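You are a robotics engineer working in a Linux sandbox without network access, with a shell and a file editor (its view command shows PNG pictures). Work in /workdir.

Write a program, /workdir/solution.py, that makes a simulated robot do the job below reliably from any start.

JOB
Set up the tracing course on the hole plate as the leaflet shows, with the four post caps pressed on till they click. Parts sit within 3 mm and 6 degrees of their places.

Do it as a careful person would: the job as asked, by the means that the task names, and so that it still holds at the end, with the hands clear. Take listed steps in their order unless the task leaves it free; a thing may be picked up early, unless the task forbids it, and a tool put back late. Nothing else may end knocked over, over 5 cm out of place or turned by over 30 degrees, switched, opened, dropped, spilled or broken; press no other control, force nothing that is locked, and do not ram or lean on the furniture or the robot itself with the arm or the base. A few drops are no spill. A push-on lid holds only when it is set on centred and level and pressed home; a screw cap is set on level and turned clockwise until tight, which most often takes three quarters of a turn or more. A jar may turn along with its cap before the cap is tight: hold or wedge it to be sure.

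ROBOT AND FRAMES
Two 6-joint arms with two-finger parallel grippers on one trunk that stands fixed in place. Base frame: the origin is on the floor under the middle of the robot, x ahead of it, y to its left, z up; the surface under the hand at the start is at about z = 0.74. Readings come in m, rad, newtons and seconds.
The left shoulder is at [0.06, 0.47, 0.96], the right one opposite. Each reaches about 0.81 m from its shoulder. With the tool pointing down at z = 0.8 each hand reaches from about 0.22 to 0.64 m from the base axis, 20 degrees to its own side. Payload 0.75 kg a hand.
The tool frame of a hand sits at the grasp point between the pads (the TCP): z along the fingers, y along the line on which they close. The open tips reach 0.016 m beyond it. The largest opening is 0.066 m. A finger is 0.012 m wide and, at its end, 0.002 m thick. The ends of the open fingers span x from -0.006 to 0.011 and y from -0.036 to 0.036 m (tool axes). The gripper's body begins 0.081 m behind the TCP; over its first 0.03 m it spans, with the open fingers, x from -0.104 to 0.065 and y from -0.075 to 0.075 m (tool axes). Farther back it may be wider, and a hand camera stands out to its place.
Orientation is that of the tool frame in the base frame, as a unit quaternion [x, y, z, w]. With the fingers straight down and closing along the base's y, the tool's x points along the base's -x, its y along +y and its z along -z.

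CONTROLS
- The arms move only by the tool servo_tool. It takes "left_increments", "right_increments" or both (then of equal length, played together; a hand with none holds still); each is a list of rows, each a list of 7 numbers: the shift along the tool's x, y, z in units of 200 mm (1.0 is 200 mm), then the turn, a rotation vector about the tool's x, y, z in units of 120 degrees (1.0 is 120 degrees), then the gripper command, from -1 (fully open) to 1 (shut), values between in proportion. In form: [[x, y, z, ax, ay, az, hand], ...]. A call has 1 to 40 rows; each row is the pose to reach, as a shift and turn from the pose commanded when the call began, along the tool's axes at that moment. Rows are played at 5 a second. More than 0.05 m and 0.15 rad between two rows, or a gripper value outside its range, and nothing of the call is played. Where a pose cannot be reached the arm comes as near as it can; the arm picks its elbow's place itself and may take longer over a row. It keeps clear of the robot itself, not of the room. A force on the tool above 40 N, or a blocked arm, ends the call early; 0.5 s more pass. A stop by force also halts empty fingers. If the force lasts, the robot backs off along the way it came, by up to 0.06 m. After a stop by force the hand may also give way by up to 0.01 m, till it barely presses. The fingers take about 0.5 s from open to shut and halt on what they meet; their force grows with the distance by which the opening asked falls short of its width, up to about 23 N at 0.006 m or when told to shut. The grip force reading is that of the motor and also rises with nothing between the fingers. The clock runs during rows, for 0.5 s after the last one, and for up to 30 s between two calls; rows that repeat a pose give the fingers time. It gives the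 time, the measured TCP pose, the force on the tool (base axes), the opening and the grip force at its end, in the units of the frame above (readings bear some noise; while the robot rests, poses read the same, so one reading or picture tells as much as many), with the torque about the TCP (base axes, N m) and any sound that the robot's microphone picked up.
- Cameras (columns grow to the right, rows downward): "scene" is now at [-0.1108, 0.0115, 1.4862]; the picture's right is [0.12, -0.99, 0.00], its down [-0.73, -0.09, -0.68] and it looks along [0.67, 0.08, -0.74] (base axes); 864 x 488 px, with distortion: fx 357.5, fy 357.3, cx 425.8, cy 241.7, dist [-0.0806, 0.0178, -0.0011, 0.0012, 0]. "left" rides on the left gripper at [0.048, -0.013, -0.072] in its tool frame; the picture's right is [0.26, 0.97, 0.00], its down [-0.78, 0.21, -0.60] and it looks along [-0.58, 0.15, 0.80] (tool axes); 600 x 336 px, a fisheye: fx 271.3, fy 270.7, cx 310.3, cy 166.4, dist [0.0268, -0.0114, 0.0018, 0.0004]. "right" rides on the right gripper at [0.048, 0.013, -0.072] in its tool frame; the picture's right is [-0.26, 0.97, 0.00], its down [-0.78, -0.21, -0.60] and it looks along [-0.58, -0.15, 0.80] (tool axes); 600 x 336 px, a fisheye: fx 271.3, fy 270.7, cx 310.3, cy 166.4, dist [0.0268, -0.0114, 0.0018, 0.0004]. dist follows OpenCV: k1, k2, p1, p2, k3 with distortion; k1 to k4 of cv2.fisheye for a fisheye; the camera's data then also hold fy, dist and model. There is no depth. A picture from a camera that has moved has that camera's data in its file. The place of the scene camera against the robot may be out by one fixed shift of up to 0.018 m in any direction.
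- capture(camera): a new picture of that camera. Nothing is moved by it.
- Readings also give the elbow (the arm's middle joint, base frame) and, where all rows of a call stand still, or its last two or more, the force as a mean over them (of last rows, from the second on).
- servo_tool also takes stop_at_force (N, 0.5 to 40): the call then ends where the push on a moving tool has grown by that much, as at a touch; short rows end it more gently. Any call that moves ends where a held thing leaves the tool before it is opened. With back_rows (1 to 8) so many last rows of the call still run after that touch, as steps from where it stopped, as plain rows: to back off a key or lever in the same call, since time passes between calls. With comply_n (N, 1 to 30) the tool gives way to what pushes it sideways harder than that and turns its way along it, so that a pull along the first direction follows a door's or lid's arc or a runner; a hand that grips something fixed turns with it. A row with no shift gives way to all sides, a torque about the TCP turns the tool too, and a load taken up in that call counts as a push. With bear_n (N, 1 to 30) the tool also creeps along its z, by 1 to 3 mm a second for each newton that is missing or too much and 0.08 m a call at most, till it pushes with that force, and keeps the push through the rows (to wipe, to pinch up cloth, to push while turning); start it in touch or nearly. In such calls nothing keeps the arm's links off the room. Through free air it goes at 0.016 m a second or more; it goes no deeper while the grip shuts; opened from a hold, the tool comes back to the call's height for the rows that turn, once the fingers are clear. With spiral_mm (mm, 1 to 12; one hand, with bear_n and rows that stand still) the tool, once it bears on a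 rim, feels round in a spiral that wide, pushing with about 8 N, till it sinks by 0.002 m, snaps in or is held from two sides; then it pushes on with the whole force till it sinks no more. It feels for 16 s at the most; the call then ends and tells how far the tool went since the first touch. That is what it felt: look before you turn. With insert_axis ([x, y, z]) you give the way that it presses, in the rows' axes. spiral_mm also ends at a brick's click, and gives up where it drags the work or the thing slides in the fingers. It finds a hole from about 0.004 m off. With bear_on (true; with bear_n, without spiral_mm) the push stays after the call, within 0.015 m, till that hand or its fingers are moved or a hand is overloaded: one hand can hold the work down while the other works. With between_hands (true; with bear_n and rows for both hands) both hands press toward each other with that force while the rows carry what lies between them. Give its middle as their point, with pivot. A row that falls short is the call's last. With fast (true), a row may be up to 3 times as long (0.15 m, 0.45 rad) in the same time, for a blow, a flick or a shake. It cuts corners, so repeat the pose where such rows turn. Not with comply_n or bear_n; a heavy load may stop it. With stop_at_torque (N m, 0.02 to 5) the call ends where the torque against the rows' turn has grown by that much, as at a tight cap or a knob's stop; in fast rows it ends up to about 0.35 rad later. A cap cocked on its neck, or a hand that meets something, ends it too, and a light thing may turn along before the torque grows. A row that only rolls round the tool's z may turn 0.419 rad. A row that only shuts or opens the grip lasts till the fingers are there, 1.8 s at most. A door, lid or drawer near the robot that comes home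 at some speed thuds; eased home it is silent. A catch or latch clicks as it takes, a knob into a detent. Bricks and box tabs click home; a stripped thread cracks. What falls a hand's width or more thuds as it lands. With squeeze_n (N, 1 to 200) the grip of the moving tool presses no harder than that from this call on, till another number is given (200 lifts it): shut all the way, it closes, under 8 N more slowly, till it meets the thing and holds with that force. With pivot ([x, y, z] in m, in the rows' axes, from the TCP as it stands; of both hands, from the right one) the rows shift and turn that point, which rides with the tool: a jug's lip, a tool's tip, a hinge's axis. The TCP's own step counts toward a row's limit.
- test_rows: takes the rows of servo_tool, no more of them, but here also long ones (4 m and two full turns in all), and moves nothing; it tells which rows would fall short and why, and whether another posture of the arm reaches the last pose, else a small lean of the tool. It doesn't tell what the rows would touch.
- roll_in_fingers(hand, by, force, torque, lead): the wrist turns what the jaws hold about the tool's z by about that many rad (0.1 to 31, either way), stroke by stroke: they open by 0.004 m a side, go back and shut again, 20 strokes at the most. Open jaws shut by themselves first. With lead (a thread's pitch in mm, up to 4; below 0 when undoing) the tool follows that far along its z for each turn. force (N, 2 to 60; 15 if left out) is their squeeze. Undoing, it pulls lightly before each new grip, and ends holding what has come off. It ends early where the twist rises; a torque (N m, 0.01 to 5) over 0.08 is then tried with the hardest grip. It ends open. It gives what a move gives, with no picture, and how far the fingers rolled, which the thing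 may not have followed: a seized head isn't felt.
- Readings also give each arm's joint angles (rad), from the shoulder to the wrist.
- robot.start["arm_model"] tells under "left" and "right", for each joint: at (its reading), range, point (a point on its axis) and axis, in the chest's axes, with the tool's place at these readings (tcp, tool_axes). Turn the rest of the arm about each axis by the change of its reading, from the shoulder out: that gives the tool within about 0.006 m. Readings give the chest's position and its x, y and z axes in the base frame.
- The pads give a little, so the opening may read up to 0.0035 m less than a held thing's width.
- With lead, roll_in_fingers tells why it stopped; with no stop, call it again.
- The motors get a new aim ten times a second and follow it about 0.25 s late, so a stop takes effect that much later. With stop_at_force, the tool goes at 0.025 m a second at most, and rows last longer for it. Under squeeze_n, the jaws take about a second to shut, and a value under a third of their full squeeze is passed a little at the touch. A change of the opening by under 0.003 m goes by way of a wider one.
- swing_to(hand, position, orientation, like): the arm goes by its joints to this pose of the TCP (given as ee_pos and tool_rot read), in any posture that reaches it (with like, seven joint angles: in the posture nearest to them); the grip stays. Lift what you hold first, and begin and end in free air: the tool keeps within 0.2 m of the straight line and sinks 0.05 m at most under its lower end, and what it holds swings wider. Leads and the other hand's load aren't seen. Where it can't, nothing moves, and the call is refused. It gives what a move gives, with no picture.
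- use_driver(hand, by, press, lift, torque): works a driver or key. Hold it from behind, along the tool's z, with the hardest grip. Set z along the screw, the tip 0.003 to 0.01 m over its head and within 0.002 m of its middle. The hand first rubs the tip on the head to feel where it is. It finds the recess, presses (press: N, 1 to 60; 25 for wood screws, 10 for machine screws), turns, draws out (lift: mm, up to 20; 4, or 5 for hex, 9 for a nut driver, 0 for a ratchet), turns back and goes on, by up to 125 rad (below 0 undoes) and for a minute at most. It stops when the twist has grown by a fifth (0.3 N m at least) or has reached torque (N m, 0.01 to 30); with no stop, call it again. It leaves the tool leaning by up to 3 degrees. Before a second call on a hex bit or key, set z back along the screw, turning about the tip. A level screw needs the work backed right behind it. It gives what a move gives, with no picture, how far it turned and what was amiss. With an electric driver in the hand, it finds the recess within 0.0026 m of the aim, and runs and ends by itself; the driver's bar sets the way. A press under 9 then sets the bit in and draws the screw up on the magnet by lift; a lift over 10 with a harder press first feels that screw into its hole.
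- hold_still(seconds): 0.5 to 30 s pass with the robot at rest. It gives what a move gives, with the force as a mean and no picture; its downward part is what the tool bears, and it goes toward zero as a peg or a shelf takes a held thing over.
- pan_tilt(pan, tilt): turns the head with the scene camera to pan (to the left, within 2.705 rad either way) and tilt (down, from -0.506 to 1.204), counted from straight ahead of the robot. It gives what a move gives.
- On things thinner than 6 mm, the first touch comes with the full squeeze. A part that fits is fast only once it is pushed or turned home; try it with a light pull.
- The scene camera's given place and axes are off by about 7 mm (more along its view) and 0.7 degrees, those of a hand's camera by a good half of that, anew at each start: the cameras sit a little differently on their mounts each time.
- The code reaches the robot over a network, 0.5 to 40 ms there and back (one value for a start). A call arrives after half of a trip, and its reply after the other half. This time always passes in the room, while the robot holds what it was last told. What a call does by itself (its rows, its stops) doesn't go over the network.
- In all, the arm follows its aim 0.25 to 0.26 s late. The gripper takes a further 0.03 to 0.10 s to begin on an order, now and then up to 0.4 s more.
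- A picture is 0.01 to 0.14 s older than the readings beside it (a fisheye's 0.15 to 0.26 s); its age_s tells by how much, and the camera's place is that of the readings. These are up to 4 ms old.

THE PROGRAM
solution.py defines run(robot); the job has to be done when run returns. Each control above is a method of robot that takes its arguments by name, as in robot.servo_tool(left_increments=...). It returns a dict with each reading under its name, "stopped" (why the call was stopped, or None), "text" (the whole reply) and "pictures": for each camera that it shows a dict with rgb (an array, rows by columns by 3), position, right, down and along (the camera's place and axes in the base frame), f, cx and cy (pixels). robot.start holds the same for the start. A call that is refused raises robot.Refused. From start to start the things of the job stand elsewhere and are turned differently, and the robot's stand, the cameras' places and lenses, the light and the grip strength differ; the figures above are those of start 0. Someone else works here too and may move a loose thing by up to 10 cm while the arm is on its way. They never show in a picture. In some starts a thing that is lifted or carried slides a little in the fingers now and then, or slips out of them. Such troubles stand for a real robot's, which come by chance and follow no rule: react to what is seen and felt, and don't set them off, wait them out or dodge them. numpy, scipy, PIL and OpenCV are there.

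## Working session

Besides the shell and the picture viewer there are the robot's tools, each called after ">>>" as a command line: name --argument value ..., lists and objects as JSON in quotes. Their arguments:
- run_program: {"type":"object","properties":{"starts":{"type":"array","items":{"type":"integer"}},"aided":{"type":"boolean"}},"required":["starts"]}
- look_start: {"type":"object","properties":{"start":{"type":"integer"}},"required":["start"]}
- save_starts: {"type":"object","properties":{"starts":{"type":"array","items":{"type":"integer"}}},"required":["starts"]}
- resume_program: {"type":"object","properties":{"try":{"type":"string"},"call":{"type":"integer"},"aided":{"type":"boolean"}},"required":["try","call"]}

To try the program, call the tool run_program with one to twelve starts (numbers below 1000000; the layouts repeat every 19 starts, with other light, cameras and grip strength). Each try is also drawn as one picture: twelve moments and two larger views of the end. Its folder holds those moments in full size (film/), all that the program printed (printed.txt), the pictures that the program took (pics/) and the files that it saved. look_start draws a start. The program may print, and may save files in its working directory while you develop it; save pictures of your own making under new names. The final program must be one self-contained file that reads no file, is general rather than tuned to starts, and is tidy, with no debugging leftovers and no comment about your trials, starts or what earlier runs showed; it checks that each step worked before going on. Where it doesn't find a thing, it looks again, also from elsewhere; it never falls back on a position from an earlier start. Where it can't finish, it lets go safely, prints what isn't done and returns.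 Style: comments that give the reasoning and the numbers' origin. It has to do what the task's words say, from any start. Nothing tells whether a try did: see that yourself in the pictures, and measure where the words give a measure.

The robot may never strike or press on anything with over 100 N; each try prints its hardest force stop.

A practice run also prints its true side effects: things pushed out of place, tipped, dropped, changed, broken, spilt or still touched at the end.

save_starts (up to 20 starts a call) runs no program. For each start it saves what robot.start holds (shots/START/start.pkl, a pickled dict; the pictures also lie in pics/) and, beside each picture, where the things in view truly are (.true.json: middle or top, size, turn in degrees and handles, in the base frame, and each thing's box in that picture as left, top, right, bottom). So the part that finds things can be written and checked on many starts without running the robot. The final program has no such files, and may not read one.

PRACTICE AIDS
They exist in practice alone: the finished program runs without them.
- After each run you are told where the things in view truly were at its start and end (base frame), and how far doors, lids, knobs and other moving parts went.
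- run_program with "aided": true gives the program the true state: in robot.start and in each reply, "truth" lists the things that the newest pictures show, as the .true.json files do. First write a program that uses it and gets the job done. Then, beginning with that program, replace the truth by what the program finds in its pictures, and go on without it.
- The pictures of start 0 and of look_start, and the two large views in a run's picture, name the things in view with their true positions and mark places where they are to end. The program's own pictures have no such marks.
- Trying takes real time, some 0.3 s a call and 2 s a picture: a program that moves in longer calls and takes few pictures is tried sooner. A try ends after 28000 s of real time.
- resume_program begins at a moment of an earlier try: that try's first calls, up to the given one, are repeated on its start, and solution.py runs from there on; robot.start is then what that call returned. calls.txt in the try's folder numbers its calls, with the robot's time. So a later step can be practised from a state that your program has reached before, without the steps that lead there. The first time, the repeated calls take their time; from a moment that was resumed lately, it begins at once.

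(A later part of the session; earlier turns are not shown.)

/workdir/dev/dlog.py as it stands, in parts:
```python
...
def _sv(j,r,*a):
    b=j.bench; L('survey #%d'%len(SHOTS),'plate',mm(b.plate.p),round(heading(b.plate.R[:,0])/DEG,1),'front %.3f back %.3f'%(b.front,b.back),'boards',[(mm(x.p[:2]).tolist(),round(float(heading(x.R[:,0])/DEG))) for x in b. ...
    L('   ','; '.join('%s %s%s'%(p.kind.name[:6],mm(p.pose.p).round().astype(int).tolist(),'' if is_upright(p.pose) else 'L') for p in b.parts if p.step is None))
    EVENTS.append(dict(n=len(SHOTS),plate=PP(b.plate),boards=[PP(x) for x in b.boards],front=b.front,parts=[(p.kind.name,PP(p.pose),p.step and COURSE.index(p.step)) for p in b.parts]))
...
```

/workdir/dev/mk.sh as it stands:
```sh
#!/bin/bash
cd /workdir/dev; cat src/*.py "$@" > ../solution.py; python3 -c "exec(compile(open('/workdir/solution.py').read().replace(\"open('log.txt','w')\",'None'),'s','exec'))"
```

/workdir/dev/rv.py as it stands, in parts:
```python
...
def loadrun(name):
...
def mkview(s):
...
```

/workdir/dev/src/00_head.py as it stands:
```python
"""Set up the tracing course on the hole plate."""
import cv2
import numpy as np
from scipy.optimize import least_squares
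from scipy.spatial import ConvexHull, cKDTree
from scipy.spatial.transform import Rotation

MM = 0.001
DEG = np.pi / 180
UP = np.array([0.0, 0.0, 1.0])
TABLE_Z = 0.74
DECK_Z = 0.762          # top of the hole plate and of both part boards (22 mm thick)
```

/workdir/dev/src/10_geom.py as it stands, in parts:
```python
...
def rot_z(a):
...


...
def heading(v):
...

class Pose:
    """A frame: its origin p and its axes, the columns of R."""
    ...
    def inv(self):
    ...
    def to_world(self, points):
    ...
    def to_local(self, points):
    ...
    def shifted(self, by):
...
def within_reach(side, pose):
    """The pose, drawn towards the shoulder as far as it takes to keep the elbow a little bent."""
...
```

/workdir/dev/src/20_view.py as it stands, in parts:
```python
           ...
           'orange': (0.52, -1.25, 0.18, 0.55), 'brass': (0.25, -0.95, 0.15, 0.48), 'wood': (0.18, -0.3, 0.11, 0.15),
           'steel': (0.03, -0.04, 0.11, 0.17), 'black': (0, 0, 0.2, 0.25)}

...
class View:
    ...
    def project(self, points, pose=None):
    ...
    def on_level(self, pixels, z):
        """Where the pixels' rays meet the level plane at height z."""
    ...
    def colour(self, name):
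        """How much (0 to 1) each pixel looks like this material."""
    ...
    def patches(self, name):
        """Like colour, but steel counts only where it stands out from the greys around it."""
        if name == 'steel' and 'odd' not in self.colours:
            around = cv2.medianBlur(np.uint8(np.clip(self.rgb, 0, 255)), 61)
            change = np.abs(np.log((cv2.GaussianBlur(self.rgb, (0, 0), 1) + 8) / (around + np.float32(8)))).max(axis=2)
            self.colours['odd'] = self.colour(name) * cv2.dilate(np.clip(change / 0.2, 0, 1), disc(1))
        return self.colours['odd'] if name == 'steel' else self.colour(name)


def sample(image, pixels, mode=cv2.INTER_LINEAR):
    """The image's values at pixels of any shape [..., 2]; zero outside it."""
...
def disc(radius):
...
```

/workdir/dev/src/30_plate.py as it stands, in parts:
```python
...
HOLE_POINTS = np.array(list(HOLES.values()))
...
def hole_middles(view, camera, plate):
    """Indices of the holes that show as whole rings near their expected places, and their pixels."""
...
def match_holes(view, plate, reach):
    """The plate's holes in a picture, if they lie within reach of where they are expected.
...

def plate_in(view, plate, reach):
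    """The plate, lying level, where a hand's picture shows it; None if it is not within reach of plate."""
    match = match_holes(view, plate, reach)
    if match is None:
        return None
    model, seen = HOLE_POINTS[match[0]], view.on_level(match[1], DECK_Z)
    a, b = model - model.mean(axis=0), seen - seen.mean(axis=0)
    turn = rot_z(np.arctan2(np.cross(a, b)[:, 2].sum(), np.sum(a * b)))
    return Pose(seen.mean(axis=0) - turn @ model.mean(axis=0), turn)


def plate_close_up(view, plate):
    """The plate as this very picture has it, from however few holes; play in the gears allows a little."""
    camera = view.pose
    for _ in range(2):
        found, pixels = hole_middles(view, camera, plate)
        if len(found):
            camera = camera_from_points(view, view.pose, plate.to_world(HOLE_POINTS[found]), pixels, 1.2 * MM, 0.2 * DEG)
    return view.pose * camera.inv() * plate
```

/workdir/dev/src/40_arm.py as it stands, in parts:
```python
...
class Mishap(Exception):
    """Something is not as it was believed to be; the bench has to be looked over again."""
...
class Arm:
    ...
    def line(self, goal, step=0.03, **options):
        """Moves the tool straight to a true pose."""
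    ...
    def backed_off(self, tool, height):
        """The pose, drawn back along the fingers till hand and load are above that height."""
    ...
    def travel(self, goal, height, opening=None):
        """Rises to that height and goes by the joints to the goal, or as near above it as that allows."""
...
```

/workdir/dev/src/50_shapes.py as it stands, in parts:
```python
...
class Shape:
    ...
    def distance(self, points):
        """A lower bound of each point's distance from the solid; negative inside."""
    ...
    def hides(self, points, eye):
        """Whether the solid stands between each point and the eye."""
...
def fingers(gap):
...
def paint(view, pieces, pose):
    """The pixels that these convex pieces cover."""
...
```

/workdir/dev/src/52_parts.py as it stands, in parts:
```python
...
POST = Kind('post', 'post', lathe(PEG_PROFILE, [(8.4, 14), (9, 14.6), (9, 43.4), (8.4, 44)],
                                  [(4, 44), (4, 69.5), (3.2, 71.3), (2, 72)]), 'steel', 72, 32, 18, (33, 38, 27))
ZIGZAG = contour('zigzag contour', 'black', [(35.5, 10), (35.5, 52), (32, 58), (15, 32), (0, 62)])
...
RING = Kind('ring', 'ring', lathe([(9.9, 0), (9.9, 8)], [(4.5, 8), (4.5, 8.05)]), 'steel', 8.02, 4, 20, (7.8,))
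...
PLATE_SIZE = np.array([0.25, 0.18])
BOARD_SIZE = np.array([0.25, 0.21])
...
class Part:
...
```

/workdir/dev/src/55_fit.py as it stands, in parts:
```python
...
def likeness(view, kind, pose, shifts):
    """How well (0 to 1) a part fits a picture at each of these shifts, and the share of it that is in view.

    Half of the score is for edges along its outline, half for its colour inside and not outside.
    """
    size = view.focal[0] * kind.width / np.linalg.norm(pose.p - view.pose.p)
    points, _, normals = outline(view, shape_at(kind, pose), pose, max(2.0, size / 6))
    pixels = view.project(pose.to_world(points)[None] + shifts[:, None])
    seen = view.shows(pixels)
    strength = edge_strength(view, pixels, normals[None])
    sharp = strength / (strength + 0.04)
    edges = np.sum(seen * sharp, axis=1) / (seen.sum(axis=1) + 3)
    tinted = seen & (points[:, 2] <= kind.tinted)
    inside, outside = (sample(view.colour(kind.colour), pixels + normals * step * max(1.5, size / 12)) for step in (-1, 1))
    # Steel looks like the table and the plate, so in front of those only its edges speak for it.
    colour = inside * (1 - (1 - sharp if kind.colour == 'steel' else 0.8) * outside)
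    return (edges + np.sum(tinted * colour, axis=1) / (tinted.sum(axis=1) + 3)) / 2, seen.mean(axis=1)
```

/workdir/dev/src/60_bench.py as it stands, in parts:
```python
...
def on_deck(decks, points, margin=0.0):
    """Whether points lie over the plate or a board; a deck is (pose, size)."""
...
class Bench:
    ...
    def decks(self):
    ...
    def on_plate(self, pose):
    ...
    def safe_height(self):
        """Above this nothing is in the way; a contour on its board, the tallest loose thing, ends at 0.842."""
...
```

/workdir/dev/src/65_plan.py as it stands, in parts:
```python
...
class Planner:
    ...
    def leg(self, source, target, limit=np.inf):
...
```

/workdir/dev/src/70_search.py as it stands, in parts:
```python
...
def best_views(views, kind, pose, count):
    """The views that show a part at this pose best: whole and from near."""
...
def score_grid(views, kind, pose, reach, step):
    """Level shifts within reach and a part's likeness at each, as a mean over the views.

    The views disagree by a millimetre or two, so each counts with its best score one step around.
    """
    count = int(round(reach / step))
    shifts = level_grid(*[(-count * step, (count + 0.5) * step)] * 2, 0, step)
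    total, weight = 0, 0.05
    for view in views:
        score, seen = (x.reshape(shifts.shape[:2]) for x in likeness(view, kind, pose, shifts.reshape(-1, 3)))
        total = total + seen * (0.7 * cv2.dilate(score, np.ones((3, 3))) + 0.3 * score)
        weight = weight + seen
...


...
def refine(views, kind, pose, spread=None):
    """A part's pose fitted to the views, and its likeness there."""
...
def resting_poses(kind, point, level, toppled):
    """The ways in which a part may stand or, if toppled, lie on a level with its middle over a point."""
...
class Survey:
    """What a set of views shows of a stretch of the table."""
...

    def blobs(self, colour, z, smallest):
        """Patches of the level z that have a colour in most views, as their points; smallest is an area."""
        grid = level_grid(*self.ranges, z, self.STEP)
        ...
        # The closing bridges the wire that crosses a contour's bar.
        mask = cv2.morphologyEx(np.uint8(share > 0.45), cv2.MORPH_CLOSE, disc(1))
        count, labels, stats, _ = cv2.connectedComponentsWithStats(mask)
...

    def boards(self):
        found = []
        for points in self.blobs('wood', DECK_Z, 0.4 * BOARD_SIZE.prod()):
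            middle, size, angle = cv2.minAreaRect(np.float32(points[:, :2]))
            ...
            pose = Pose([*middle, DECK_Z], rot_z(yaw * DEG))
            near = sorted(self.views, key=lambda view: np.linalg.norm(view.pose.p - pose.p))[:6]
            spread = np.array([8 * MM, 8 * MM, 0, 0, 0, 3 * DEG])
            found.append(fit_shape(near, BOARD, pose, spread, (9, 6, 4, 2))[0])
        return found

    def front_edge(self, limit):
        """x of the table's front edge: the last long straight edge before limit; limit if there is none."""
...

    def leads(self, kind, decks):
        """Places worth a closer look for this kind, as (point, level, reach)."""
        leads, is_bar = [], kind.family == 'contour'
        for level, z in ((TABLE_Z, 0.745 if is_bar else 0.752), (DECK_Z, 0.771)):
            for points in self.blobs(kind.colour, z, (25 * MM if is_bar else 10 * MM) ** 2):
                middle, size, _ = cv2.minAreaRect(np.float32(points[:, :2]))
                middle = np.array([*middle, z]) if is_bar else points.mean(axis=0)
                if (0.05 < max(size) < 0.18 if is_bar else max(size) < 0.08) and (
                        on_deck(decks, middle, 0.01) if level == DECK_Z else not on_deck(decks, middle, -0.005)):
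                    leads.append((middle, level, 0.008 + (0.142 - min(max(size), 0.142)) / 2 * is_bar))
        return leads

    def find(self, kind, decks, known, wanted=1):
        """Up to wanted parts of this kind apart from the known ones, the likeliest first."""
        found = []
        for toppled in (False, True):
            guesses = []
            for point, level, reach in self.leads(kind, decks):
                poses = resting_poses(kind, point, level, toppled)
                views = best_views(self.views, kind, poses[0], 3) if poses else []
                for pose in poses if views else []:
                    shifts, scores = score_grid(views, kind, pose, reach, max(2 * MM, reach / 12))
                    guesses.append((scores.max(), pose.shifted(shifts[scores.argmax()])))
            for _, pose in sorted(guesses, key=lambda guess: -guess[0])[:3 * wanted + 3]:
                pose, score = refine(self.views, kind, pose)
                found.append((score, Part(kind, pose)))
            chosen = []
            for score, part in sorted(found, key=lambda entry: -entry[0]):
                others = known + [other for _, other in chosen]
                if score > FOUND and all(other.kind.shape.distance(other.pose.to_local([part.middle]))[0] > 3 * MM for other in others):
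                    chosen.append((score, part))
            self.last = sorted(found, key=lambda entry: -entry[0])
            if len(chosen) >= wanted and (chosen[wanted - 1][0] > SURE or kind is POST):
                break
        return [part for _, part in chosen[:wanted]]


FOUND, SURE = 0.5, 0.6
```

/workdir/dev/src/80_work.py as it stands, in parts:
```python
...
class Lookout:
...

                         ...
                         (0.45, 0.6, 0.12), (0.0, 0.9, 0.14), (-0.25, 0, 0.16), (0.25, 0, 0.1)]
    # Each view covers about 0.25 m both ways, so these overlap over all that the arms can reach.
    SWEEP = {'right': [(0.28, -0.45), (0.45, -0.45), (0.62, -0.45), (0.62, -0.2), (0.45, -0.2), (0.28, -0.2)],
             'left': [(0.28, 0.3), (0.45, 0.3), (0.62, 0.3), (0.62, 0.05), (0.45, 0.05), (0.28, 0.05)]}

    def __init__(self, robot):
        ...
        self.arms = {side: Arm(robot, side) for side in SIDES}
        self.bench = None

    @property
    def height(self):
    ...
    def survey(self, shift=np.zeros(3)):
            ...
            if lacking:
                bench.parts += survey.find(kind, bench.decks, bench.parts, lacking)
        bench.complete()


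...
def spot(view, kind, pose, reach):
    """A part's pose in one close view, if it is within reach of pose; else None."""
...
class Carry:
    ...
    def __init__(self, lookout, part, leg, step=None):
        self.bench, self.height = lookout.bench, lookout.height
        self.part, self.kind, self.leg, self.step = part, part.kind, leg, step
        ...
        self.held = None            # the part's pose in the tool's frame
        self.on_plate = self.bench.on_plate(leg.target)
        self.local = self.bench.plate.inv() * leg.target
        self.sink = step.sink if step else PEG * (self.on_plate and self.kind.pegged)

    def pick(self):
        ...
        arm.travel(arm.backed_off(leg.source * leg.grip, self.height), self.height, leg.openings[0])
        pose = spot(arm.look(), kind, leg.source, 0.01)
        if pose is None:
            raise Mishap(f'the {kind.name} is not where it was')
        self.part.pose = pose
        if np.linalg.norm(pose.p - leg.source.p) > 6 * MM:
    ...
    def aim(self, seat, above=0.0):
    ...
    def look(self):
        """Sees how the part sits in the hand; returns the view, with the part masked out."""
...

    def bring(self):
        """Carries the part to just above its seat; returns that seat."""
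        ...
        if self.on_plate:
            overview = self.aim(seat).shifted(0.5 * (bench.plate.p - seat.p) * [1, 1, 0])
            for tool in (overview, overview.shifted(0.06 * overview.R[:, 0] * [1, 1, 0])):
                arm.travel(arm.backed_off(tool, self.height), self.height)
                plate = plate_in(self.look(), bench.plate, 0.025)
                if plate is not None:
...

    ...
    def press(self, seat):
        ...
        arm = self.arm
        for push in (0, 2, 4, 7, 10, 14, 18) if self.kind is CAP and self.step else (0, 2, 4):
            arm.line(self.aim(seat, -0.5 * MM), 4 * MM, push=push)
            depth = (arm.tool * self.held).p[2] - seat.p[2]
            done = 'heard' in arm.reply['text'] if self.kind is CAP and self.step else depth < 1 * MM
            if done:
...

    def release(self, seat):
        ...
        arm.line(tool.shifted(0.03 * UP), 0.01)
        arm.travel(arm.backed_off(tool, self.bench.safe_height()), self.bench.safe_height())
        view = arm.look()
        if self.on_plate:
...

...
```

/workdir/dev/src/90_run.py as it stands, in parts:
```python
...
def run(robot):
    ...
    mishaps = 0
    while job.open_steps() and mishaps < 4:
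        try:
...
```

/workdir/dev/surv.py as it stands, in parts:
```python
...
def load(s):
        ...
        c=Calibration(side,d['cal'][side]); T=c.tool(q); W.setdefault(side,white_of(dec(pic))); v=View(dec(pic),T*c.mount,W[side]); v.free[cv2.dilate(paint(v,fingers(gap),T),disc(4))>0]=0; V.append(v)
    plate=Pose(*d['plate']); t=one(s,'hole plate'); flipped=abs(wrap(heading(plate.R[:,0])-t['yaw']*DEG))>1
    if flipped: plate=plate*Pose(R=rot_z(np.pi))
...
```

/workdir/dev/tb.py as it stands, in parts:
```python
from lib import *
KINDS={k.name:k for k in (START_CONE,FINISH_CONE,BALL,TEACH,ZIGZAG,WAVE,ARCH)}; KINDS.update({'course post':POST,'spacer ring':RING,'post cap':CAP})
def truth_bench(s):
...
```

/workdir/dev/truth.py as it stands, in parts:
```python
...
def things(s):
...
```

View /tmp/g.png

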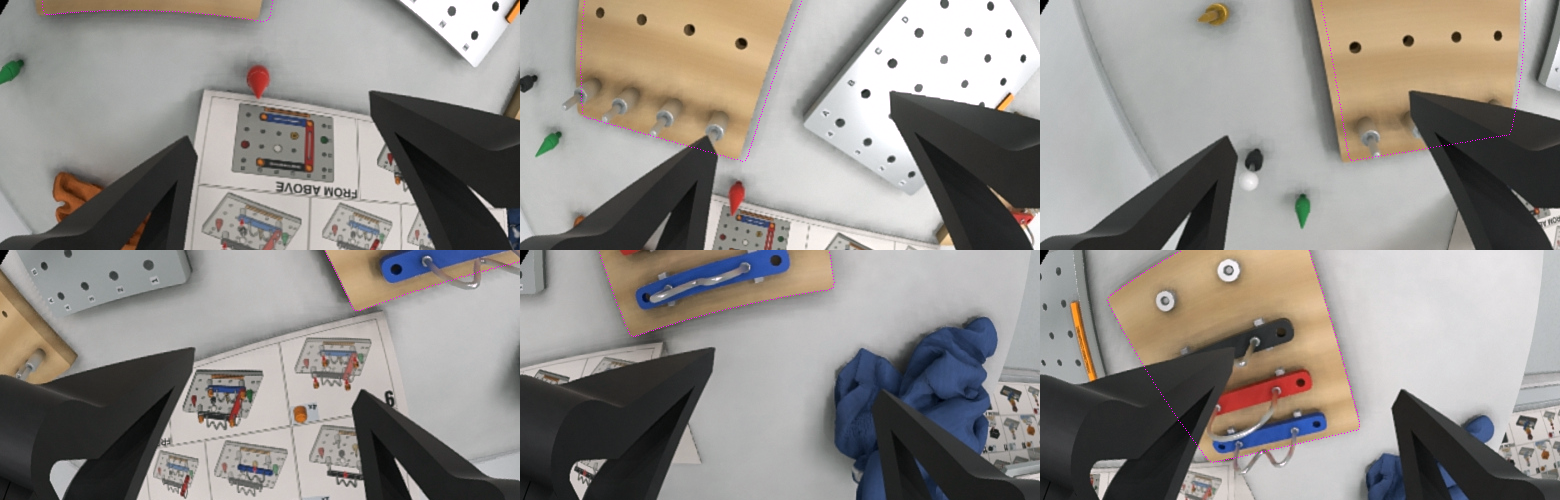

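```bash
cd /workdir/dev; python3 - <<'E'
def sub(p,*pairs):
    s=open('src/'+p).read()
    for a,b in zip(pairs[::2],pairs[1::2]):
        assert a in s,(p,a); s=s.replace(a,b)
    open('src/'+p,'w').write(s)
open('ed.py','w').write('''def sub(p,*pairs):
    s=open('/workdir/dev/src/'+p).read()
    for a,b in zip(pairs[::2],pairs[1::2]):
        assert s.count(a)==1,(p,s.count(a),a); s=s.replace(a,b)
    open('/workdir/dev/src/'+p,'w').write(s)
def between(p,a,b,new):
    s=open('/workdir/dev/src/'+p).read(); i=s.index(a); j=s.index(b,i) if b else len(s)
    open('/workdir/dev/src/'+p,'w').write(s[:i]+new+s[j:])
''')
sub('20_view.py',"'steel': (0.03, -0.04, 0.11, 0.17),","'steel': (0.03, -0.04, 0.11, 0.17), 'polished steel': (0.075, -0.12, 0.12, 0.2),",
"""        if name == 'steel' and 'odd' not in self.colours:""","""        if 'steel' not in name:
            return self.colour(name)
        if 'odd' not in self.colours:""",
"self.colours['odd'] = self.colour(name) * cv2","self.colours['odd'] = cv2",
"return self.colours['odd'] if name == 'steel' else self.colour(name)","return self.colours['odd'] * self.colour(name)")
sub('55_fit.py',"kind.colour == 'steel'","'steel' in kind.colour")
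sub('52_parts.py',"(2, 72)]), 'steel'","(2, 72)]), 'polished steel'")
sub('70_search.py',"def blobs(self, colour, z, smallest):","def blobs(self, colour, z, smallest, agreement=0.45):","share > 0.45","share > agreement",
"0.4 * BOARD_SIZE.prod()):","0.3 * BOARD_SIZE.prod(), 0.65):",
"            near = sorted(self.views, key=lambda view: np.linalg.norm(view.pose.p - pose.p))[:6]\n","            near = [view for view in self.views if np.linalg.norm(view.pose.p - pose.p) < 0.42]\n",
"(9, 6, 4, 2)","(10, 8, 6, 4, 2)","total, weight = 0, 0.05","total, weight = 0, 0.02 if len(views) == 1 else 0.05")
E
cat > t_post.py <<'E'
from surv import *
import rv
def sets():
    for s in map(int,sys.argv[1:]):
        if s==3:
            d=rv.loadrun('013'); V=[rv.mkview(x) for x in d['shots'][:28]]; plate=Pose(*d['events'][0]['plate']); t=one(s,'hole plate'); G=plate*Pose([*t['centre'][:2],DECK_Z],rot_z(t['yaw']*DEG)).inv()
        else: V,sc,plate,G,fl=load(s)
        yield s,V,plate,G
for s,V,plate,G in sets():
    S=Survey(V[16:28],(0.17,0.76),(-0.66,0.5)); B=sorted(S.boards(),key=lambda b:b.p[1]); decks=[(plate,PLATE_SIZE)]+[(b,BOARD_SIZE) for b in B]
    T=[G.to_world(t['centre']) for t in things(s) if t['name']=='course post']
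    P=S.find(POST,decks,[],4); err=[min([np.linalg.norm(p.pose.to_world(POST.height/2*UP)-t) for p in P] or [9]) for t in T]
    tr=[max([x for x,p in S.last if np.linalg.norm(p.pose.to_world(POST.height/2*UP)-t)<0.005]+[0]) for t in T]; fa=max([x for x,p in S.last if all(np.linalg.norm(p.middle-t)>0.02 for t in T)]+[0])
    print(s,'B',(B[0].to_local(np.mean(T,0))/MM).round()[:2],(np.array(err)/MM).round(),np.round(tr,2),'false %.2f'%fa,'front %.3f'%S.front_edge(min(b.p[0] for b in B)-0.15))
E
python3 t_post.py 3 0 1 4 5 7 8 10 15 16 18
```

```text
3 B [78.  0.] [198. 226. 260. 299.] [0 0 0 0] false 0.51 front 0.233
0 B [81. -0.] [ 0.  1.  2. 51.] [0.58 0.63 0.6  0.  ] false 0.53 front 0.288
1 B [78. -1.] [100.  50.   0.  50.] [0.   0.   0.53 0.  ] false 0.48 front 0.290
4 B [77.  1.] [ 2.  3.  2. 51.] [0.54 0.57 0.54 0.  ] false 0.52 front 0.243
5 B [81.  1.] [ 2.  2.  1. 49.] [0.59 0.64 0.59 0.  ] false 0.48 front 0.283
7 B [80.  0.] [9000. 9000. 9000. 9000.] [0 0 0 0] false 0.49 front 0.348
8 B [80.  1.] [ 1.  3.  1. 50.] [0.58 0.62 0.58 0.  ] false 0.52 front 0.285
10 B [82.  1.] [ 2.  2.  2. 49.] [0.57 0.57 0.6  0.  ] false 0.51 front 0.285
15 B [80.  0.] [ 1.  1.  1. 51.] [0.58 0.62 0.6  0.  ] false 0.51 front 0.293
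16 B [82.  0.] [ 2.  2.  2. 50.] [0.61 0.6  0.6  0.  ] false 0.50 front 0.290
18 B [83.  2.] [ 2.  3.  3. 49.] [0.65 0.59 0.59 0.  ] false 0.51 front 0.283
```

```bash
cd /workdir/dev; python3 - <<'E'
from ed import *
between('70_search.py',"    def leads(",None,'''    def leads(self, kind, decks):
        """Places worth a closer look for this kind, as (point, level, reach, credit for being usual)."""
        leads, is_bar = [], kind.family == 'contour'
        for level, z in ((TABLE_Z, 0.745 if is_bar else 0.752), (DECK_Z, 0.771)):
            for points in self.blobs(kind.colour, z, (25 * MM if is_bar else 10 * MM) ** 2):
                middle, size, _ = cv2.minAreaRect(np.float32(points[:, :2]))
                middle = np.array([*middle, z]) if is_bar else points.mean(axis=0)
                if (0.05 < max(size) < 0.18 if is_bar else max(size) < 0.085) and (
                        on_deck(decks, middle, 0.01) if level == DECK_Z else not on_deck(decks, middle, -0.005)):
                    # A bar may be partly hidden, and a tall part's patch trails away from the camera.
                    slack = (0.142 - min(max(size), 0.142)) / 2 if is_bar else 0.3 * max(max(size) - 0.02, 0)
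                    leads.append((middle, level, 0.008 + slack, 0.0))
        # Steel has no colour that gives it away, so its places on the boards are looked at in any case.
        homes = {POST: [(81, y, 0) for y in (-75, -25, 25, 75)], RING: [(-88, y, 0) for y in (-35, 35)]}.get(kind, [])
        return leads + [(board.to_world(np.array(home) * MM), DECK_Z, 0.008 if kind is POST else 0.02, 0.08)
                        for board, _ in decks[1:] for home in homes]

    def find(self, kind, decks, known, wanted, doubts=()):
        """Up to wanted parts of this kind apart from the known ones; doubts are points of past mistakes."""
        found, leads = [], self.leads(kind, decks)
        for toppled in (False, True):
            guesses = []
            for point, level, reach, credit in leads:
                poses = resting_poses(kind, point, level, toppled)[:1 if credit else None]
                views = best_views(self.views, kind, poses[0], 3) if poses and not (credit and toppled) else []
                for pose in poses if views else []:
                    shifts, scores = score_grid(views, kind, pose, reach, max(2 * MM, reach / 12))
                    guesses.append((scores.max() + credit, credit, pose.shifted(shifts[scores.argmax()])))
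            for _, credit, pose in sorted(guesses, key=lambda guess: -guess[0])[:3 * wanted + 3]:
                pose, score = refine(self.views, kind, pose)
                part = Part(kind, pose)
                found.append((score + credit - 0.1 * sum(np.linalg.norm(part.middle - at) < 0.02 for at in doubts), part))
            chosen = []
            for score, part in sorted(found, key=lambda entry: -entry[0]):
                others = known + [other for _, other in chosen]
                if score > FOUND and all(other.kind.shape.distance(other.pose.to_local([part.middle]))[0] > 3 * MM for other in others):
                    chosen.append((score, part))
            self.last = sorted(found, key=lambda entry: -entry[0])
            if len(chosen) >= wanted and chosen[wanted - 1][0] > SURE:
                break
        return [part for _, part in chosen[:wanted]]


FOUND, SURE = 0.48, 0.62
''')
between('30_plate.py',"def plate_in(","def plate_close_up",'''def plate_through(view, plate, holes, pixels, shift, turn):
    """The plate, lying level, that has these holes on these pixels; shift and turn say how far it may be from plate."""
    model = plate.to_world(HOLE_POINTS[holes])
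    gaps = (view.on_level(pixels, DECK_Z) - model)[:, :2]
    middle = model.mean(axis=0)
    swirl = np.cross(UP, model - middle)[:, :2]
    noise = (0.3 * MM) ** 2
    angle = np.sum(swirl * gaps) / (np.sum(swirl ** 2) + noise / turn ** 2)
    move = np.r_[gaps.sum(axis=0) / (len(gaps) + noise / shift ** 2), 0]
    return Pose(middle + move, rot_z(angle)) * Pose(-middle) * plate


def plate_in(view, plate, reach):
    """The plate where a hand's picture shows it; None if it is not within reach of plate.

    Two holes just where they are expected are proof enough; else at least four must be matched.
    """
    found, pixels = hole_middles(view, view.pose, plate)
    for _ in range(2):
        if len(found) >= 2:
            seen = plate_through(view, plate, found, pixels, 3 * MM, 1 * DEG)
            found, pixels = hole_middles(view, view.pose, seen)
    if len(found) >= 2:
        seen = plate_through(view, plate, found, pixels, 3 * MM, 1 * DEG)
        if np.median(np.linalg.norm(view.on_level(pixels, DECK_Z) - seen.to_world(HOLE_POINTS[found]), axis=1)) < 0.8 * MM:
            return seen
    match = match_holes(view, plate, reach)
    if match is None:
        return None
    for _ in range(2):
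        plate = plate_through(view, plate, match[0], match[1], reach, 10 * DEG)
    return plate


''')
sub('80_work.py',"""    # Each view covers about 0.25 m both ways, so these overlap over all that the arms can reach.
    SWEEP = {'right': [(0.28, -0.45), (0.45, -0.45), (0.62, -0.45), (0.62, -0.2), (0.45, -0.2), (0.28, -0.2)],
             'left': [(0.28, 0.3), (0.45, 0.3), (0.62, 0.3), (0.62, 0.05), (0.45, 0.05), (0.28, 0.05)]}
""","""    # In front of the fingers a view covers 0.15 m by 0.5 m, so these show all that is in reach twice.
    SWEEP = {side: [(x, ys[0]) for x in (0.27, 0.39, 0.51, 0.62)] + [(x, ys[1]) for x in (0.59, 0.48, 0.37, 0.25)]
             for side, ys in (('right', (-0.43, -0.2)), ('left', (0.3, 0.05)))}
""",
"        self.bench = None\n","        self.bench = None\n        self.doubts = []            # where a closer look did not bear out a find\n",
"bench.parts, lacking)","bench.parts, lacking, self.doubts)",
"""            raise Mishap(f'the {kind.name} is not where it was')
""","""            self.doubts.append(self.part.middle)
            self.bench.parts.remove(self.part)
            raise Mishap(f'the {kind.name} is not where it was')
""",
"self.bench, self.height = lookout.bench, lookout.height","self.bench, self.height, self.doubts = lookout.bench, lookout.height, lookout.doubts",
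"""            overview = self.aim(seat).shifted(0.5 * (bench.plate.p - seat.p) * [1, 1, 0])
            for tool in (overview, overview.shifted(0.06 * overview.R[:, 0] * [1, 1, 0])):
                arm.travel(arm.backed_off(tool, self.height), self.height)
""","""            for tool in self.overviews(self.aim(seat))[:3]:
                arm.travel(tool, self.height)
""",
"""    def bring(self):""","""    def overviews(self, tool, part=None):
        \"\"\"Safe poses near a tool pose; first those that show most holes of the plate, and the part if given.\"\"\"
        arm, bench, lens = self.arm, self.bench, self.lens
        hand = paint(lens, fingers(arm.gap), lens.pose * arm.cal.mount.inv())
        if self.held is not None:
            hand |= paint(lens, self.kind.shape.pieces, lens.pose * arm.cal.mount.inv() * self.held)
        clear = np.uint8(cv2.dilate(hand, disc(10)) == 0)
        clear[:10] = 0
        holes = bench.plate.to_world(HOLE_POINTS)
        others = [other for other in bench.parts if bench.on_plate(other.pose) and other is not self.part]
        level = rot_z(heading(tool.R[:, 1]))
        ranked = []
        for across, back, rise in itertools.product((0, -0.04, 0.04), (0, -0.03, 0.03, 0.06), (0, 0.04)):
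            pose = arm.backed_off(tool, bench.safe_height() + rise).shifted(level @ [across, back, 0])
            camera = within_reach(arm.side, pose) * arm.cal.mount
            seen = sample(clear, lens.project(holes, camera), cv2.INTER_NEAREST) > 0
            for other in others:
                seen &= ~other.kind.shape.hides(other.pose.to_local(holes), other.pose.to_local(camera.p))
            merit = min(seen.sum(), 7) - 25 * np.linalg.norm([across, back, rise])
            if part is not None:
                skin = part.pose.to_world(part.kind.skin)
                merit += 12 * sample(clear, lens.project(skin, camera), cv2.INTER_NEAREST).mean()
            ranked.append((merit, pose))
        return [pose for _, pose in sorted(ranked, key=lambda entry: -entry[0])]

    def bring(self):""",
"""        pose = spot(arm.look(), kind, leg.source, 0.01)
""","""        self.lens = arm.look()
        pose = spot(self.lens, kind, leg.source, 0.01)
""",
"        self.on_plate = self.bench.on_plate(leg.target)\n","        self.lens = None            # any view from this hand, to work out what others would show\n        self.on_plate = self.bench.on_plate(leg.target)\n",
"        arm.travel(arm.backed_off(tool, self.bench.safe_height()), self.bench.safe_height())\n","        arm.travel(self.overviews(tool, self.part)[0], self.bench.safe_height())\n",
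"""            arm.line(self.aim(seat, -0.5 * MM), 4 * MM, push=push)
""","""            arm.line(self.aim(seat), 4 * MM, push=push)
""","(0, 2, 4):","(0, 2):","depth < 1 * MM","depth < 1.8 * MM",
)
sub('00_head.py',"import cv2\n","import itertools\n\nimport cv2\n")
sub('90_run.py',"mishaps < 4","mishaps < 5")
E
python3 t_post.py 3 0 1 4 5 7 8 10 15 16 18
```

```text
3 B [78.  0.] [1. 1. 1. 2.] [0.66 0.67 0.67 0.66] false 0.51 front 0.233
0 B [81. -0.] [0. 1. 2. 2.] [0.66 0.71 0.68 0.69] false 0.53 front 0.288
1 B [78. -1.] [2. 1. 1. 2.] [0.66 0.63 0.62 0.67] false 0.46 front 0.290
4 B [77.  1.] [2. 2. 2. 4.] [0.62 0.65 0.62 0.66] false 0.52 front 0.243
5 B [81.  1.] [2. 2. 1. 2.] [0.66 0.72 0.67 0.67] false 0.48 front 0.283
7 B [80.  0.] [0. 1. 1. 2.] [0.66 0.68 0.65 0.67] false 0.50 front 0.348
8 B [80.  1.] [1. 1. 1. 1.] [0.66 0.68 0.66 0.65] false 0.52 front 0.285
10 B [82.  1.] [2. 2. 2. 2.] [0.65 0.65 0.68 0.64] false 0.51 front 0.285
15 B [80.  0.] [1. 1. 1. 2.] [0.66 0.68 0.68 0.67] false 0.51 front 0.293
16 B [82.  0.] [2. 2. 2. 2.] [0.69 0.68 0.68 0.68] false 0.50 front 0.290
18 B [83.  2.] [2. 3. 3. 3.] [0.72 0.67 0.67 0.66] false 0.50 front 0.283
```

```bash
cd /workdir/dev; ./mk.sh dlog.py
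```

```text
(no output)
```

>>> run_program --starts '[0,1,2,4,10,18]'

```text
start 0: the program ran to its end; ended at 1292 s after 1116 calls; force stops 0; side effects: none; picture: runs/014_start0/film.png
truly, at the start (base frame, m): hole plate middle [0.464, 0.018, 0.753], turned 0.0 degrees; start cone middle [0.308, -0.071, 0.769], turned 83.0 degrees; gauge ball middle [0.63, -0.031, 0.773], turned -4.0 degrees; teach point middle [0.399, -0.437, 0.775], turned -128.0 degrees; finish cone middle [0.561, -0.129, 0.769], turned 91.0 degrees; course post middle [0.554, -0.207, 0.784], turned -93.0 degrees; course post middle [0.552, -0.257, 0.784], turned -93.0 degrees; course post middle [0.549, -0.307, 0.784], turned -93.0 degrees; course post middle [0.546, -0.357, 0.784], turned -93.0 degrees; wave contour middle [0.601, 0.249, 0.801], turned -97.0 degrees; zigzag contour middle [0.492, 0.262, 0.803], turned -97.0 degrees; arch contour middle [0.547, 0.256, 0.806], turned -97.0 degrees; spacer ring middle [0.429, 0.305, 0.766], turned -97.0 degrees; spacer ring middle [0.42, 0.236, 0.766], turned -97.0 degrees; post cap middle [0.395, -0.198, 0.771], turned -93.0 degrees; post cap middle [0.392, -0.248, 0.771], turned -93.0 degrees
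truly, at the end (base frame, m): hole plate middle [0.464, 0.018, 0.753], turned 0.0 degrees; start cone middle [0.364, -0.002, 0.777], turned 83.0 degrees; gauge ball middle [0.484, 0.038, 0.781], turned 25.0 degrees; teach point middle [0.444, -0.002, 0.783], turned -78.0 degrees; finish cone middle [0.564, 0.038, 0.777], turned 151.0 degrees; course post middle [0.543, -0.024, 0.793], turned -102.0 degrees; course post middle [0.524, 0.078, 0.784], turned 11.0 degrees; course post middle [0.425, -0.044, 0.797], turned -92.0 degrees; course post middle [0.404, 0.079, 0.784], turned -54.0 degrees; wave contour middle [0.483, -0.016, 0.831], turned 11.0 degrees; zigzag contour middle [0.464, 0.081, 0.825], turned -1.0 degrees; arch contour middle [0.416, 0.027, 0.845], turned -79.0 degrees; spacer ring middle [0.524, 0.078, 0.804], turned -85.0 degrees; post cap middle [0.52, -0.065, 0.776], turned -162.0 degrees; post cap middle [0.392, -0.247, 0.771], turned -93.0 degrees; post cap middle [0.389, -0.297, 0.771], turned -93.0 degrees
Looking again: the wave contour does not go in
Looking again: the cap is not on its seat
Looking again: the cap is not on its seat
Looking again: the cap is not between the fingers
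Looking again: the cap is not on its seat
Not done: ['cap at B1', 'cap at E1', 'cap at B4', 'cap at E4']

start 1: the program ran to its end; ended at 1264 s after 1094 calls; force stops 0; side effects: none; picture: runs/014_start1/film.png
truly, at the start (base frame, m): hole plate middle [0.437, -0.061, 0.753], turned -7.0 degrees; start cone middle [0.327, -0.219, 0.769], turned 90.0 degrees; gauge ball middle [0.315, -0.325, 0.75], turned 93.0 degrees; teach point middle [0.655, -0.474, 0.775], turned 63.0 degrees; finish cone middle [0.533, -0.25, 0.769], turned -160.0 degrees; course post middle [0.571, -0.307, 0.784], turned -88.0 degrees; course post middle [0.573, -0.357, 0.784], turned -88.0 degrees; course post middle [0.575, -0.407, 0.784], turned -88.0 degrees; course post middle [0.577, -0.457, 0.784], turned -88.0 degrees; wave contour middle [0.581, 0.175, 0.801], turned -90.0 degrees; zigzag contour middle [0.471, 0.176, 0.803], turned -90.0 degrees; arch contour middle [0.526, 0.175, 0.806], turned -90.0 degrees; spacer ring middle [0.403, 0.211, 0.766], turned -90.0 degrees; spacer ring middle [0.403, 0.141, 0.766], turned -90.0 degrees; post cap middle [0.412, -0.313, 0.771], turned -88.0 degrees; post cap middle [0.414, -0.363, 0.771], turned -88.0 degrees
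truly, at the end (base frame, m): hole plate middle [0.437, -0.061, 0.753], turned -7.0 degrees; start cone middle [0.335, -0.069, 0.777], turned 104.0 degrees; gauge ball middle [0.459, -0.044, 0.781], turned -58.0 degrees; teach point middle [0.415, -0.079, 0.783], turned 96.0 degrees; finish cone middle [0.538, -0.053, 0.777], turned -148.0 degrees; course post middle [0.51, -0.005, 0.79], turned -23.0 degrees; course post middle [0.394, 0.03, 0.785], turned -29.0 degrees; course post middle [0.371, -0.114, 0.784], turned -32.0 degrees; wave contour middle [0.431, -0.121, 0.823], turned 173.0 degrees; zigzag contour middle [0.444, -0.013, 0.82], turned -18.0 degrees; arch contour middle [0.368, -0.046, 0.819], turned -111.0 degrees; spacer ring middle [0.49, -0.128, 0.804], turned -177.0 degrees; post cap middle [0.502, -0.029, 0.814], turned -118.0 degrees; post cap middle [0.406, -0.032, 0.771], turned 31.0 degrees; post cap middle [0.39, 0.012, 0.819], turned 24.0 degrees; post cap middle [0.417, -0.463, 0.771], turned -88.0 degrees
Looking again: there is no way to bring the wave contour at B1-E1
Looking again: there is no way to bring the ring at E1
Looking again: the cap is not on its seat
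Looking again: the cap does not go in
Looking again: the cap is not on its seat
Not done: ['cap at B1', 'cap at E1', 'cap at B4']

start 2: the program ran to its end; ended at 859 s after 732 calls; force stops 0; side effects: none; picture: runs/014_start2/film.png
truly, at the start (base frame, m): hole plate middle [0.481, 0.005, 0.753], turned -98.0 degrees; start cone middle [0.63, -0.185, 0.769], turned -139.0 degrees; gauge ball middle [0.641, -0.12, 0.773], turned 104.0 degrees; teach point middle [0.417, -0.404, 0.775], turned -93.0 degrees; finish cone middle [0.331, -0.178, 0.769], turned -169.0 degrees; course post middle [0.565, -0.205, 0.784], turned -90.0 degrees; course post middle [0.565, -0.255, 0.784], turned -90.0 degrees; course post middle [0.565, -0.305, 0.784], turned -90.0 degrees; course post middle [0.565, -0.355, 0.784], turned -90.0 degrees; wave contour middle [0.53, 0.269, 0.801], turned -88.0 degrees; zigzag contour middle [0.421, 0.266, 0.803], turned -88.0 degrees; arch contour middle [0.475, 0.268, 0.806], turned -88.0 degrees; spacer ring middle [0.352, 0.299, 0.766], turned -88.0 degrees; spacer ring middle [0.354, 0.229, 0.766], turned -88.0 degrees; post cap middle [0.405, -0.205, 0.771], turned -90.0 degrees; post cap middle [0.405, -0.255, 0.771], turned -90.0 degrees
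truly, at the end (base frame, m): hole plate middle [0.481, 0.005, 0.753], turned -98.0 degrees; start cone middle [0.474, 0.106, 0.777], turned -166.0 degrees; gauge ball middle [0.498, -0.018, 0.781], turned 127.0 degrees; teach point middle [0.464, 0.027, 0.783], turned -10.0 degrees; finish cone middle [0.487, -0.097, 0.777], turned -173.0 degrees; course post middle [0.548, 0.056, 0.784], turned -25.0 degrees; course post middle [0.532, -0.063, 0.784], turned -114.0 degrees; course post middle [0.413, -0.047, 0.784], turned -15.0 degrees; course post middle [0.429, 0.072, 0.784], turned -47.0 degrees; wave contour middle [0.374, 0.057, 0.771], turned -94.0 degrees; zigzag contour middle [0.54, -0.003, 0.825], turned 82.0 degrees; arch contour middle [0.475, 0.268, 0.806], turned -88.0 degrees; spacer ring middle [0.352, 0.299, 0.766], turned -88.0 degrees; spacer ring middle [0.354, 0.229, 0.766], turned -88.0 degrees; post cap middle [0.405, -0.205, 0.771], turned -90.0 degrees; post cap middle [0.405, -0.255, 0.771], turned -90.0 degrees
Looking again: the wave contour is not in the grip
Looking again: there is no way to bring the wave contour at B1-E1
Looking again: there is no way to bring the wave contour at B1-E1
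Looking again: there is no way to bring the wave contour at B1-E1
Looking again: there is no way to bring the wave contour at B1-E1
Not done: ['wave contour at B1-E1', 'arch contour at B1-B4', 'ring at E1', 'ring at E4', 'cap at B1', 'cap at E1', 'cap at B4', 'cap at E4']

start 4: the program ran to its end; ended at 1474 s after 1263 calls; force stops 0; side effects: none; picture: runs/014_start4/film.png
truly, at the start (base frame, m): hole plate middle [0.464, -0.009, 0.753], turned -10.0 degrees; start cone middle [0.289, -0.144, 0.769], turned -146.0 degrees; gauge ball middle [0.509, -0.501, 0.773], turned 47.0 degrees; teach point middle [0.436, -0.484, 0.775], turned -153.0 degrees; finish cone middle [0.268, -0.367, 0.75], turned -87.0 degrees; course post middle [0.539, -0.197, 0.784], turned -90.0 degrees; course post middle [0.539, -0.247, 0.784], turned -90.0 degrees; course post middle [0.54, -0.297, 0.784], turned -90.0 degrees; course post middle [0.54, -0.347, 0.784], turned -90.0 degrees; wave contour middle [0.497, 0.231, 0.801], turned -111.0 degrees; zigzag contour middle [0.394, 0.269, 0.803], turned -111.0 degrees; arch contour middle [0.445, 0.25, 0.806], turned -111.0 degrees; spacer ring middle [0.343, 0.326, 0.766], turned -111.0 degrees; spacer ring middle [0.318, 0.261, 0.766], turned -111.0 degrees; post cap middle [0.379, -0.198, 0.771], turned -90.0 degrees; post cap middle [0.379, -0.248, 0.771], turned -90.0 degrees
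truly, at the end (base frame, m): hole plate middle [0.464, -0.009, 0.753], turned -10.0 degrees; start cone middle [0.362, -0.011, 0.777], turned -126.0 degrees; gauge ball middle [0.487, 0.007, 0.781], turned 77.0 degrees; teach point middle [0.441, -0.025, 0.783], turned -103.0 degrees; finish cone middle [0.566, -0.008, 0.777], turned 41.0 degrees; course post middle [0.534, 0.039, 0.784], turned -47.0 degrees; course post middle [0.512, -0.079, 0.784], turned -110.0 degrees; course post middle [0.416, 0.061, 0.784], turned -9.0 degrees; course post middle [0.394, -0.057, 0.784], turned -49.0 degrees; wave contour middle [0.453, -0.068, 0.823], turned -11.0 degrees; zigzag contour middle [0.475, 0.05, 0.825], turned -10.0 degrees; arch contour middle [0.405, 0.002, 0.836], turned -101.0 degrees; spacer ring middle [0.512, -0.079, 0.804], turned 150.0 degrees; spacer ring middle [0.534, 0.039, 0.804], turned 93.0 degrees; post cap middle [0.378, -0.198, 0.771], turned -91.0 degrees; post cap middle [0.379, -0.249, 0.771], turned -90.0 degrees
Looking again: the wave contour does not go in
Looking again: the hole plate is not where it was
Looking again: the cap does not go in
Looking again: the hole plate is not where it was
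Looking again: the cap does not go in
Not done: ['cap at B1', 'cap at E1', 'cap at B4', 'cap at E4']

start 10: the program ran to its end; ended at 992 s after 872 calls; force stops 0; side effects: none; picture: runs/014_start10/film.png
truly, at the start (base frame, m): hole plate middle [0.455, 0.008, 0.753], turned -173.0 degrees; start cone middle [0.63, -0.004, 0.769], turned 83.0 degrees; gauge ball middle [0.666, -0.423, 0.773], turned -54.0 degrees; teach point middle [0.67, -0.295, 0.775], turned -158.0 degrees; finish cone middle [0.649, -0.379, 0.769], turned -41.0 degrees; course post middle [0.563, -0.193, 0.784], turned -89.0 degrees; course post middle [0.564, -0.243, 0.784], turned -89.0 degrees; course post middle [0.565, -0.293, 0.784], turned -89.0 degrees; course post middle [0.566, -0.343, 0.784], turned -89.0 degrees; wave contour middle [0.598, 0.244, 0.801], turned -111.0 degrees; zigzag contour middle [0.495, 0.284, 0.803], turned -111.0 degrees; arch contour middle [0.547, 0.264, 0.806], turned -111.0 degrees; spacer ring middle [0.445, 0.341, 0.766], turned -111.0 degrees; spacer ring middle [0.419, 0.276, 0.766], turned -111.0 degrees; post cap middle [0.403, -0.197, 0.771], turned -89.0 degrees; post cap middle [0.404, -0.247, 0.771], turned -89.0 degrees
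truly, at the end (base frame, m): hole plate middle [0.455, 0.008, 0.753], turned -173.0 degrees; start cone middle [0.552, 0.04, 0.777], turned 82.0 degrees; gauge ball middle [0.438, -0.015, 0.781], turned -8.0 degrees; teach point middle [0.473, 0.031, 0.783], turned -121.0 degrees; finish cone middle [0.358, -0.025, 0.777], turned 41.0 degrees; course post middle [0.522, -0.044, 0.784], turned -113.0 degrees; course post middle [0.507, 0.075, 0.784], turned -44.0 degrees; course post middle [0.403, -0.059, 0.784], turned -32.0 degrees; course post middle [0.388, 0.06, 0.784], turned -43.0 degrees; wave contour middle [0.448, 0.068, 0.823], turned 7.0 degrees; zigzag contour middle [0.462, -0.052, 0.825], turned 7.0 degrees; arch contour middle [0.514, 0.016, 0.836], turned 97.0 degrees; spacer ring middle [0.389, 0.06, 0.804], turned -95.0 degrees; spacer ring middle [0.403, -0.06, 0.804], turned 164.0 degrees; post cap middle [0.522, -0.044, 0.818], turned -91.0 degrees; post cap middle [0.507, 0.075, 0.818], turned -42.0 degrees
Looking again: the left arm was stopped: stopped in row 4 (left hand): the held thing left the tool; the commanded pose is now the measured one
Not done: []

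start 18: the program ran to its end; ended at 695 s after 519 calls; force stops 0; side effects: none; picture: runs/014_start18/film.png
truly, at the start (base frame, m): hole plate middle [0.499, -0.045, 0.753], turned 145.0 degrees; start cone middle [0.317, -0.173, 0.75], turned -153.0 degrees; gauge ball middle [0.317, -0.09, 0.773], turned -4.0 degrees; teach point middle [0.629, -0.232, 0.775], turned 124.0 degrees; finish cone middle [0.629, -0.319, 0.769], turned -138.0 degrees; course post middle [0.565, -0.255, 0.784], turned -90.0 degrees; course post middle [0.565, -0.305, 0.784], turned -90.0 degrees; course post middle [0.565, -0.355, 0.784], turned -90.0 degrees; course post middle [0.565, -0.405, 0.784], turned -90.0 degrees; wave contour middle [0.575, 0.22, 0.801], turned -90.0 degrees; zigzag contour middle [0.465, 0.22, 0.803], turned -90.0 degrees; arch contour middle [0.52, 0.22, 0.806], turned -90.0 degrees; spacer ring middle [0.397, 0.255, 0.766], turned -90.0 degrees; spacer ring middle [0.386, 0.194, 0.766], turned 138.0 degrees; post cap middle [0.347, -0.204, 0.749], turned -177.0 degrees; post cap middle [0.405, -0.305, 0.771], turned -90.0 degrees
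truly, at the end (base frame, m): hole plate middle [0.499, -0.045, 0.753], turned 145.0 degrees; start cone middle [0.345, 0.036, 0.75], turned -91.0 degrees; gauge ball middle [0.317, -0.09, 0.773], turned -4.0 degrees; teach point middle [0.629, -0.232, 0.775], turned 124.0 degrees; finish cone middle [0.629, -0.319, 0.769], turned -138.0 degrees; course post middle [0.565, -0.255, 0.784], turned -90.0 degrees; course post middle [0.565, -0.305, 0.784], turned -90.0 degrees; course post middle [0.565, -0.355, 0.784], turned -90.0 degrees; course post middle [0.565, -0.405, 0.784], turned -90.0 degrees; wave contour middle [0.575, 0.22, 0.801], turned -90.0 degrees; zigzag contour middle [0.465, 0.22, 0.803], turned -90.0 degrees; arch contour middle [0.52, 0.22, 0.806], turned -90.0 degrees; spacer ring middle [0.397, 0.255, 0.766], turned -90.0 degrees; spacer ring middle [0.386, 0.194, 0.766], turned 138.0 degrees; post cap middle [0.347, -0.204, 0.749], turned -177.0 degrees; post cap middle [0.405, -0.305, 0.771], turned -90.0 degrees
Looking again: the start cone is not in the grip
Looking again: the start cone is not in the grip
Looking again: the start cone is not in the grip
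Looking again: the start cone is not in the grip
Looking again: the start cone is not in the grip
Not done: ['start cone at A2', 'finish cone at F3', 'gauge ball at D3', 'teach point at C2', 'post at B1', 'post at E1', 'post at B4', 'post at E4', 'zigzag contour at B4-E4', 'wave contour at B1-E1', 'arch contour at B1-B4', 'ring at E1', 'ring at E4', 'cap at B1', 'cap at E1', 'cap at B4', 'cap at E4']
```

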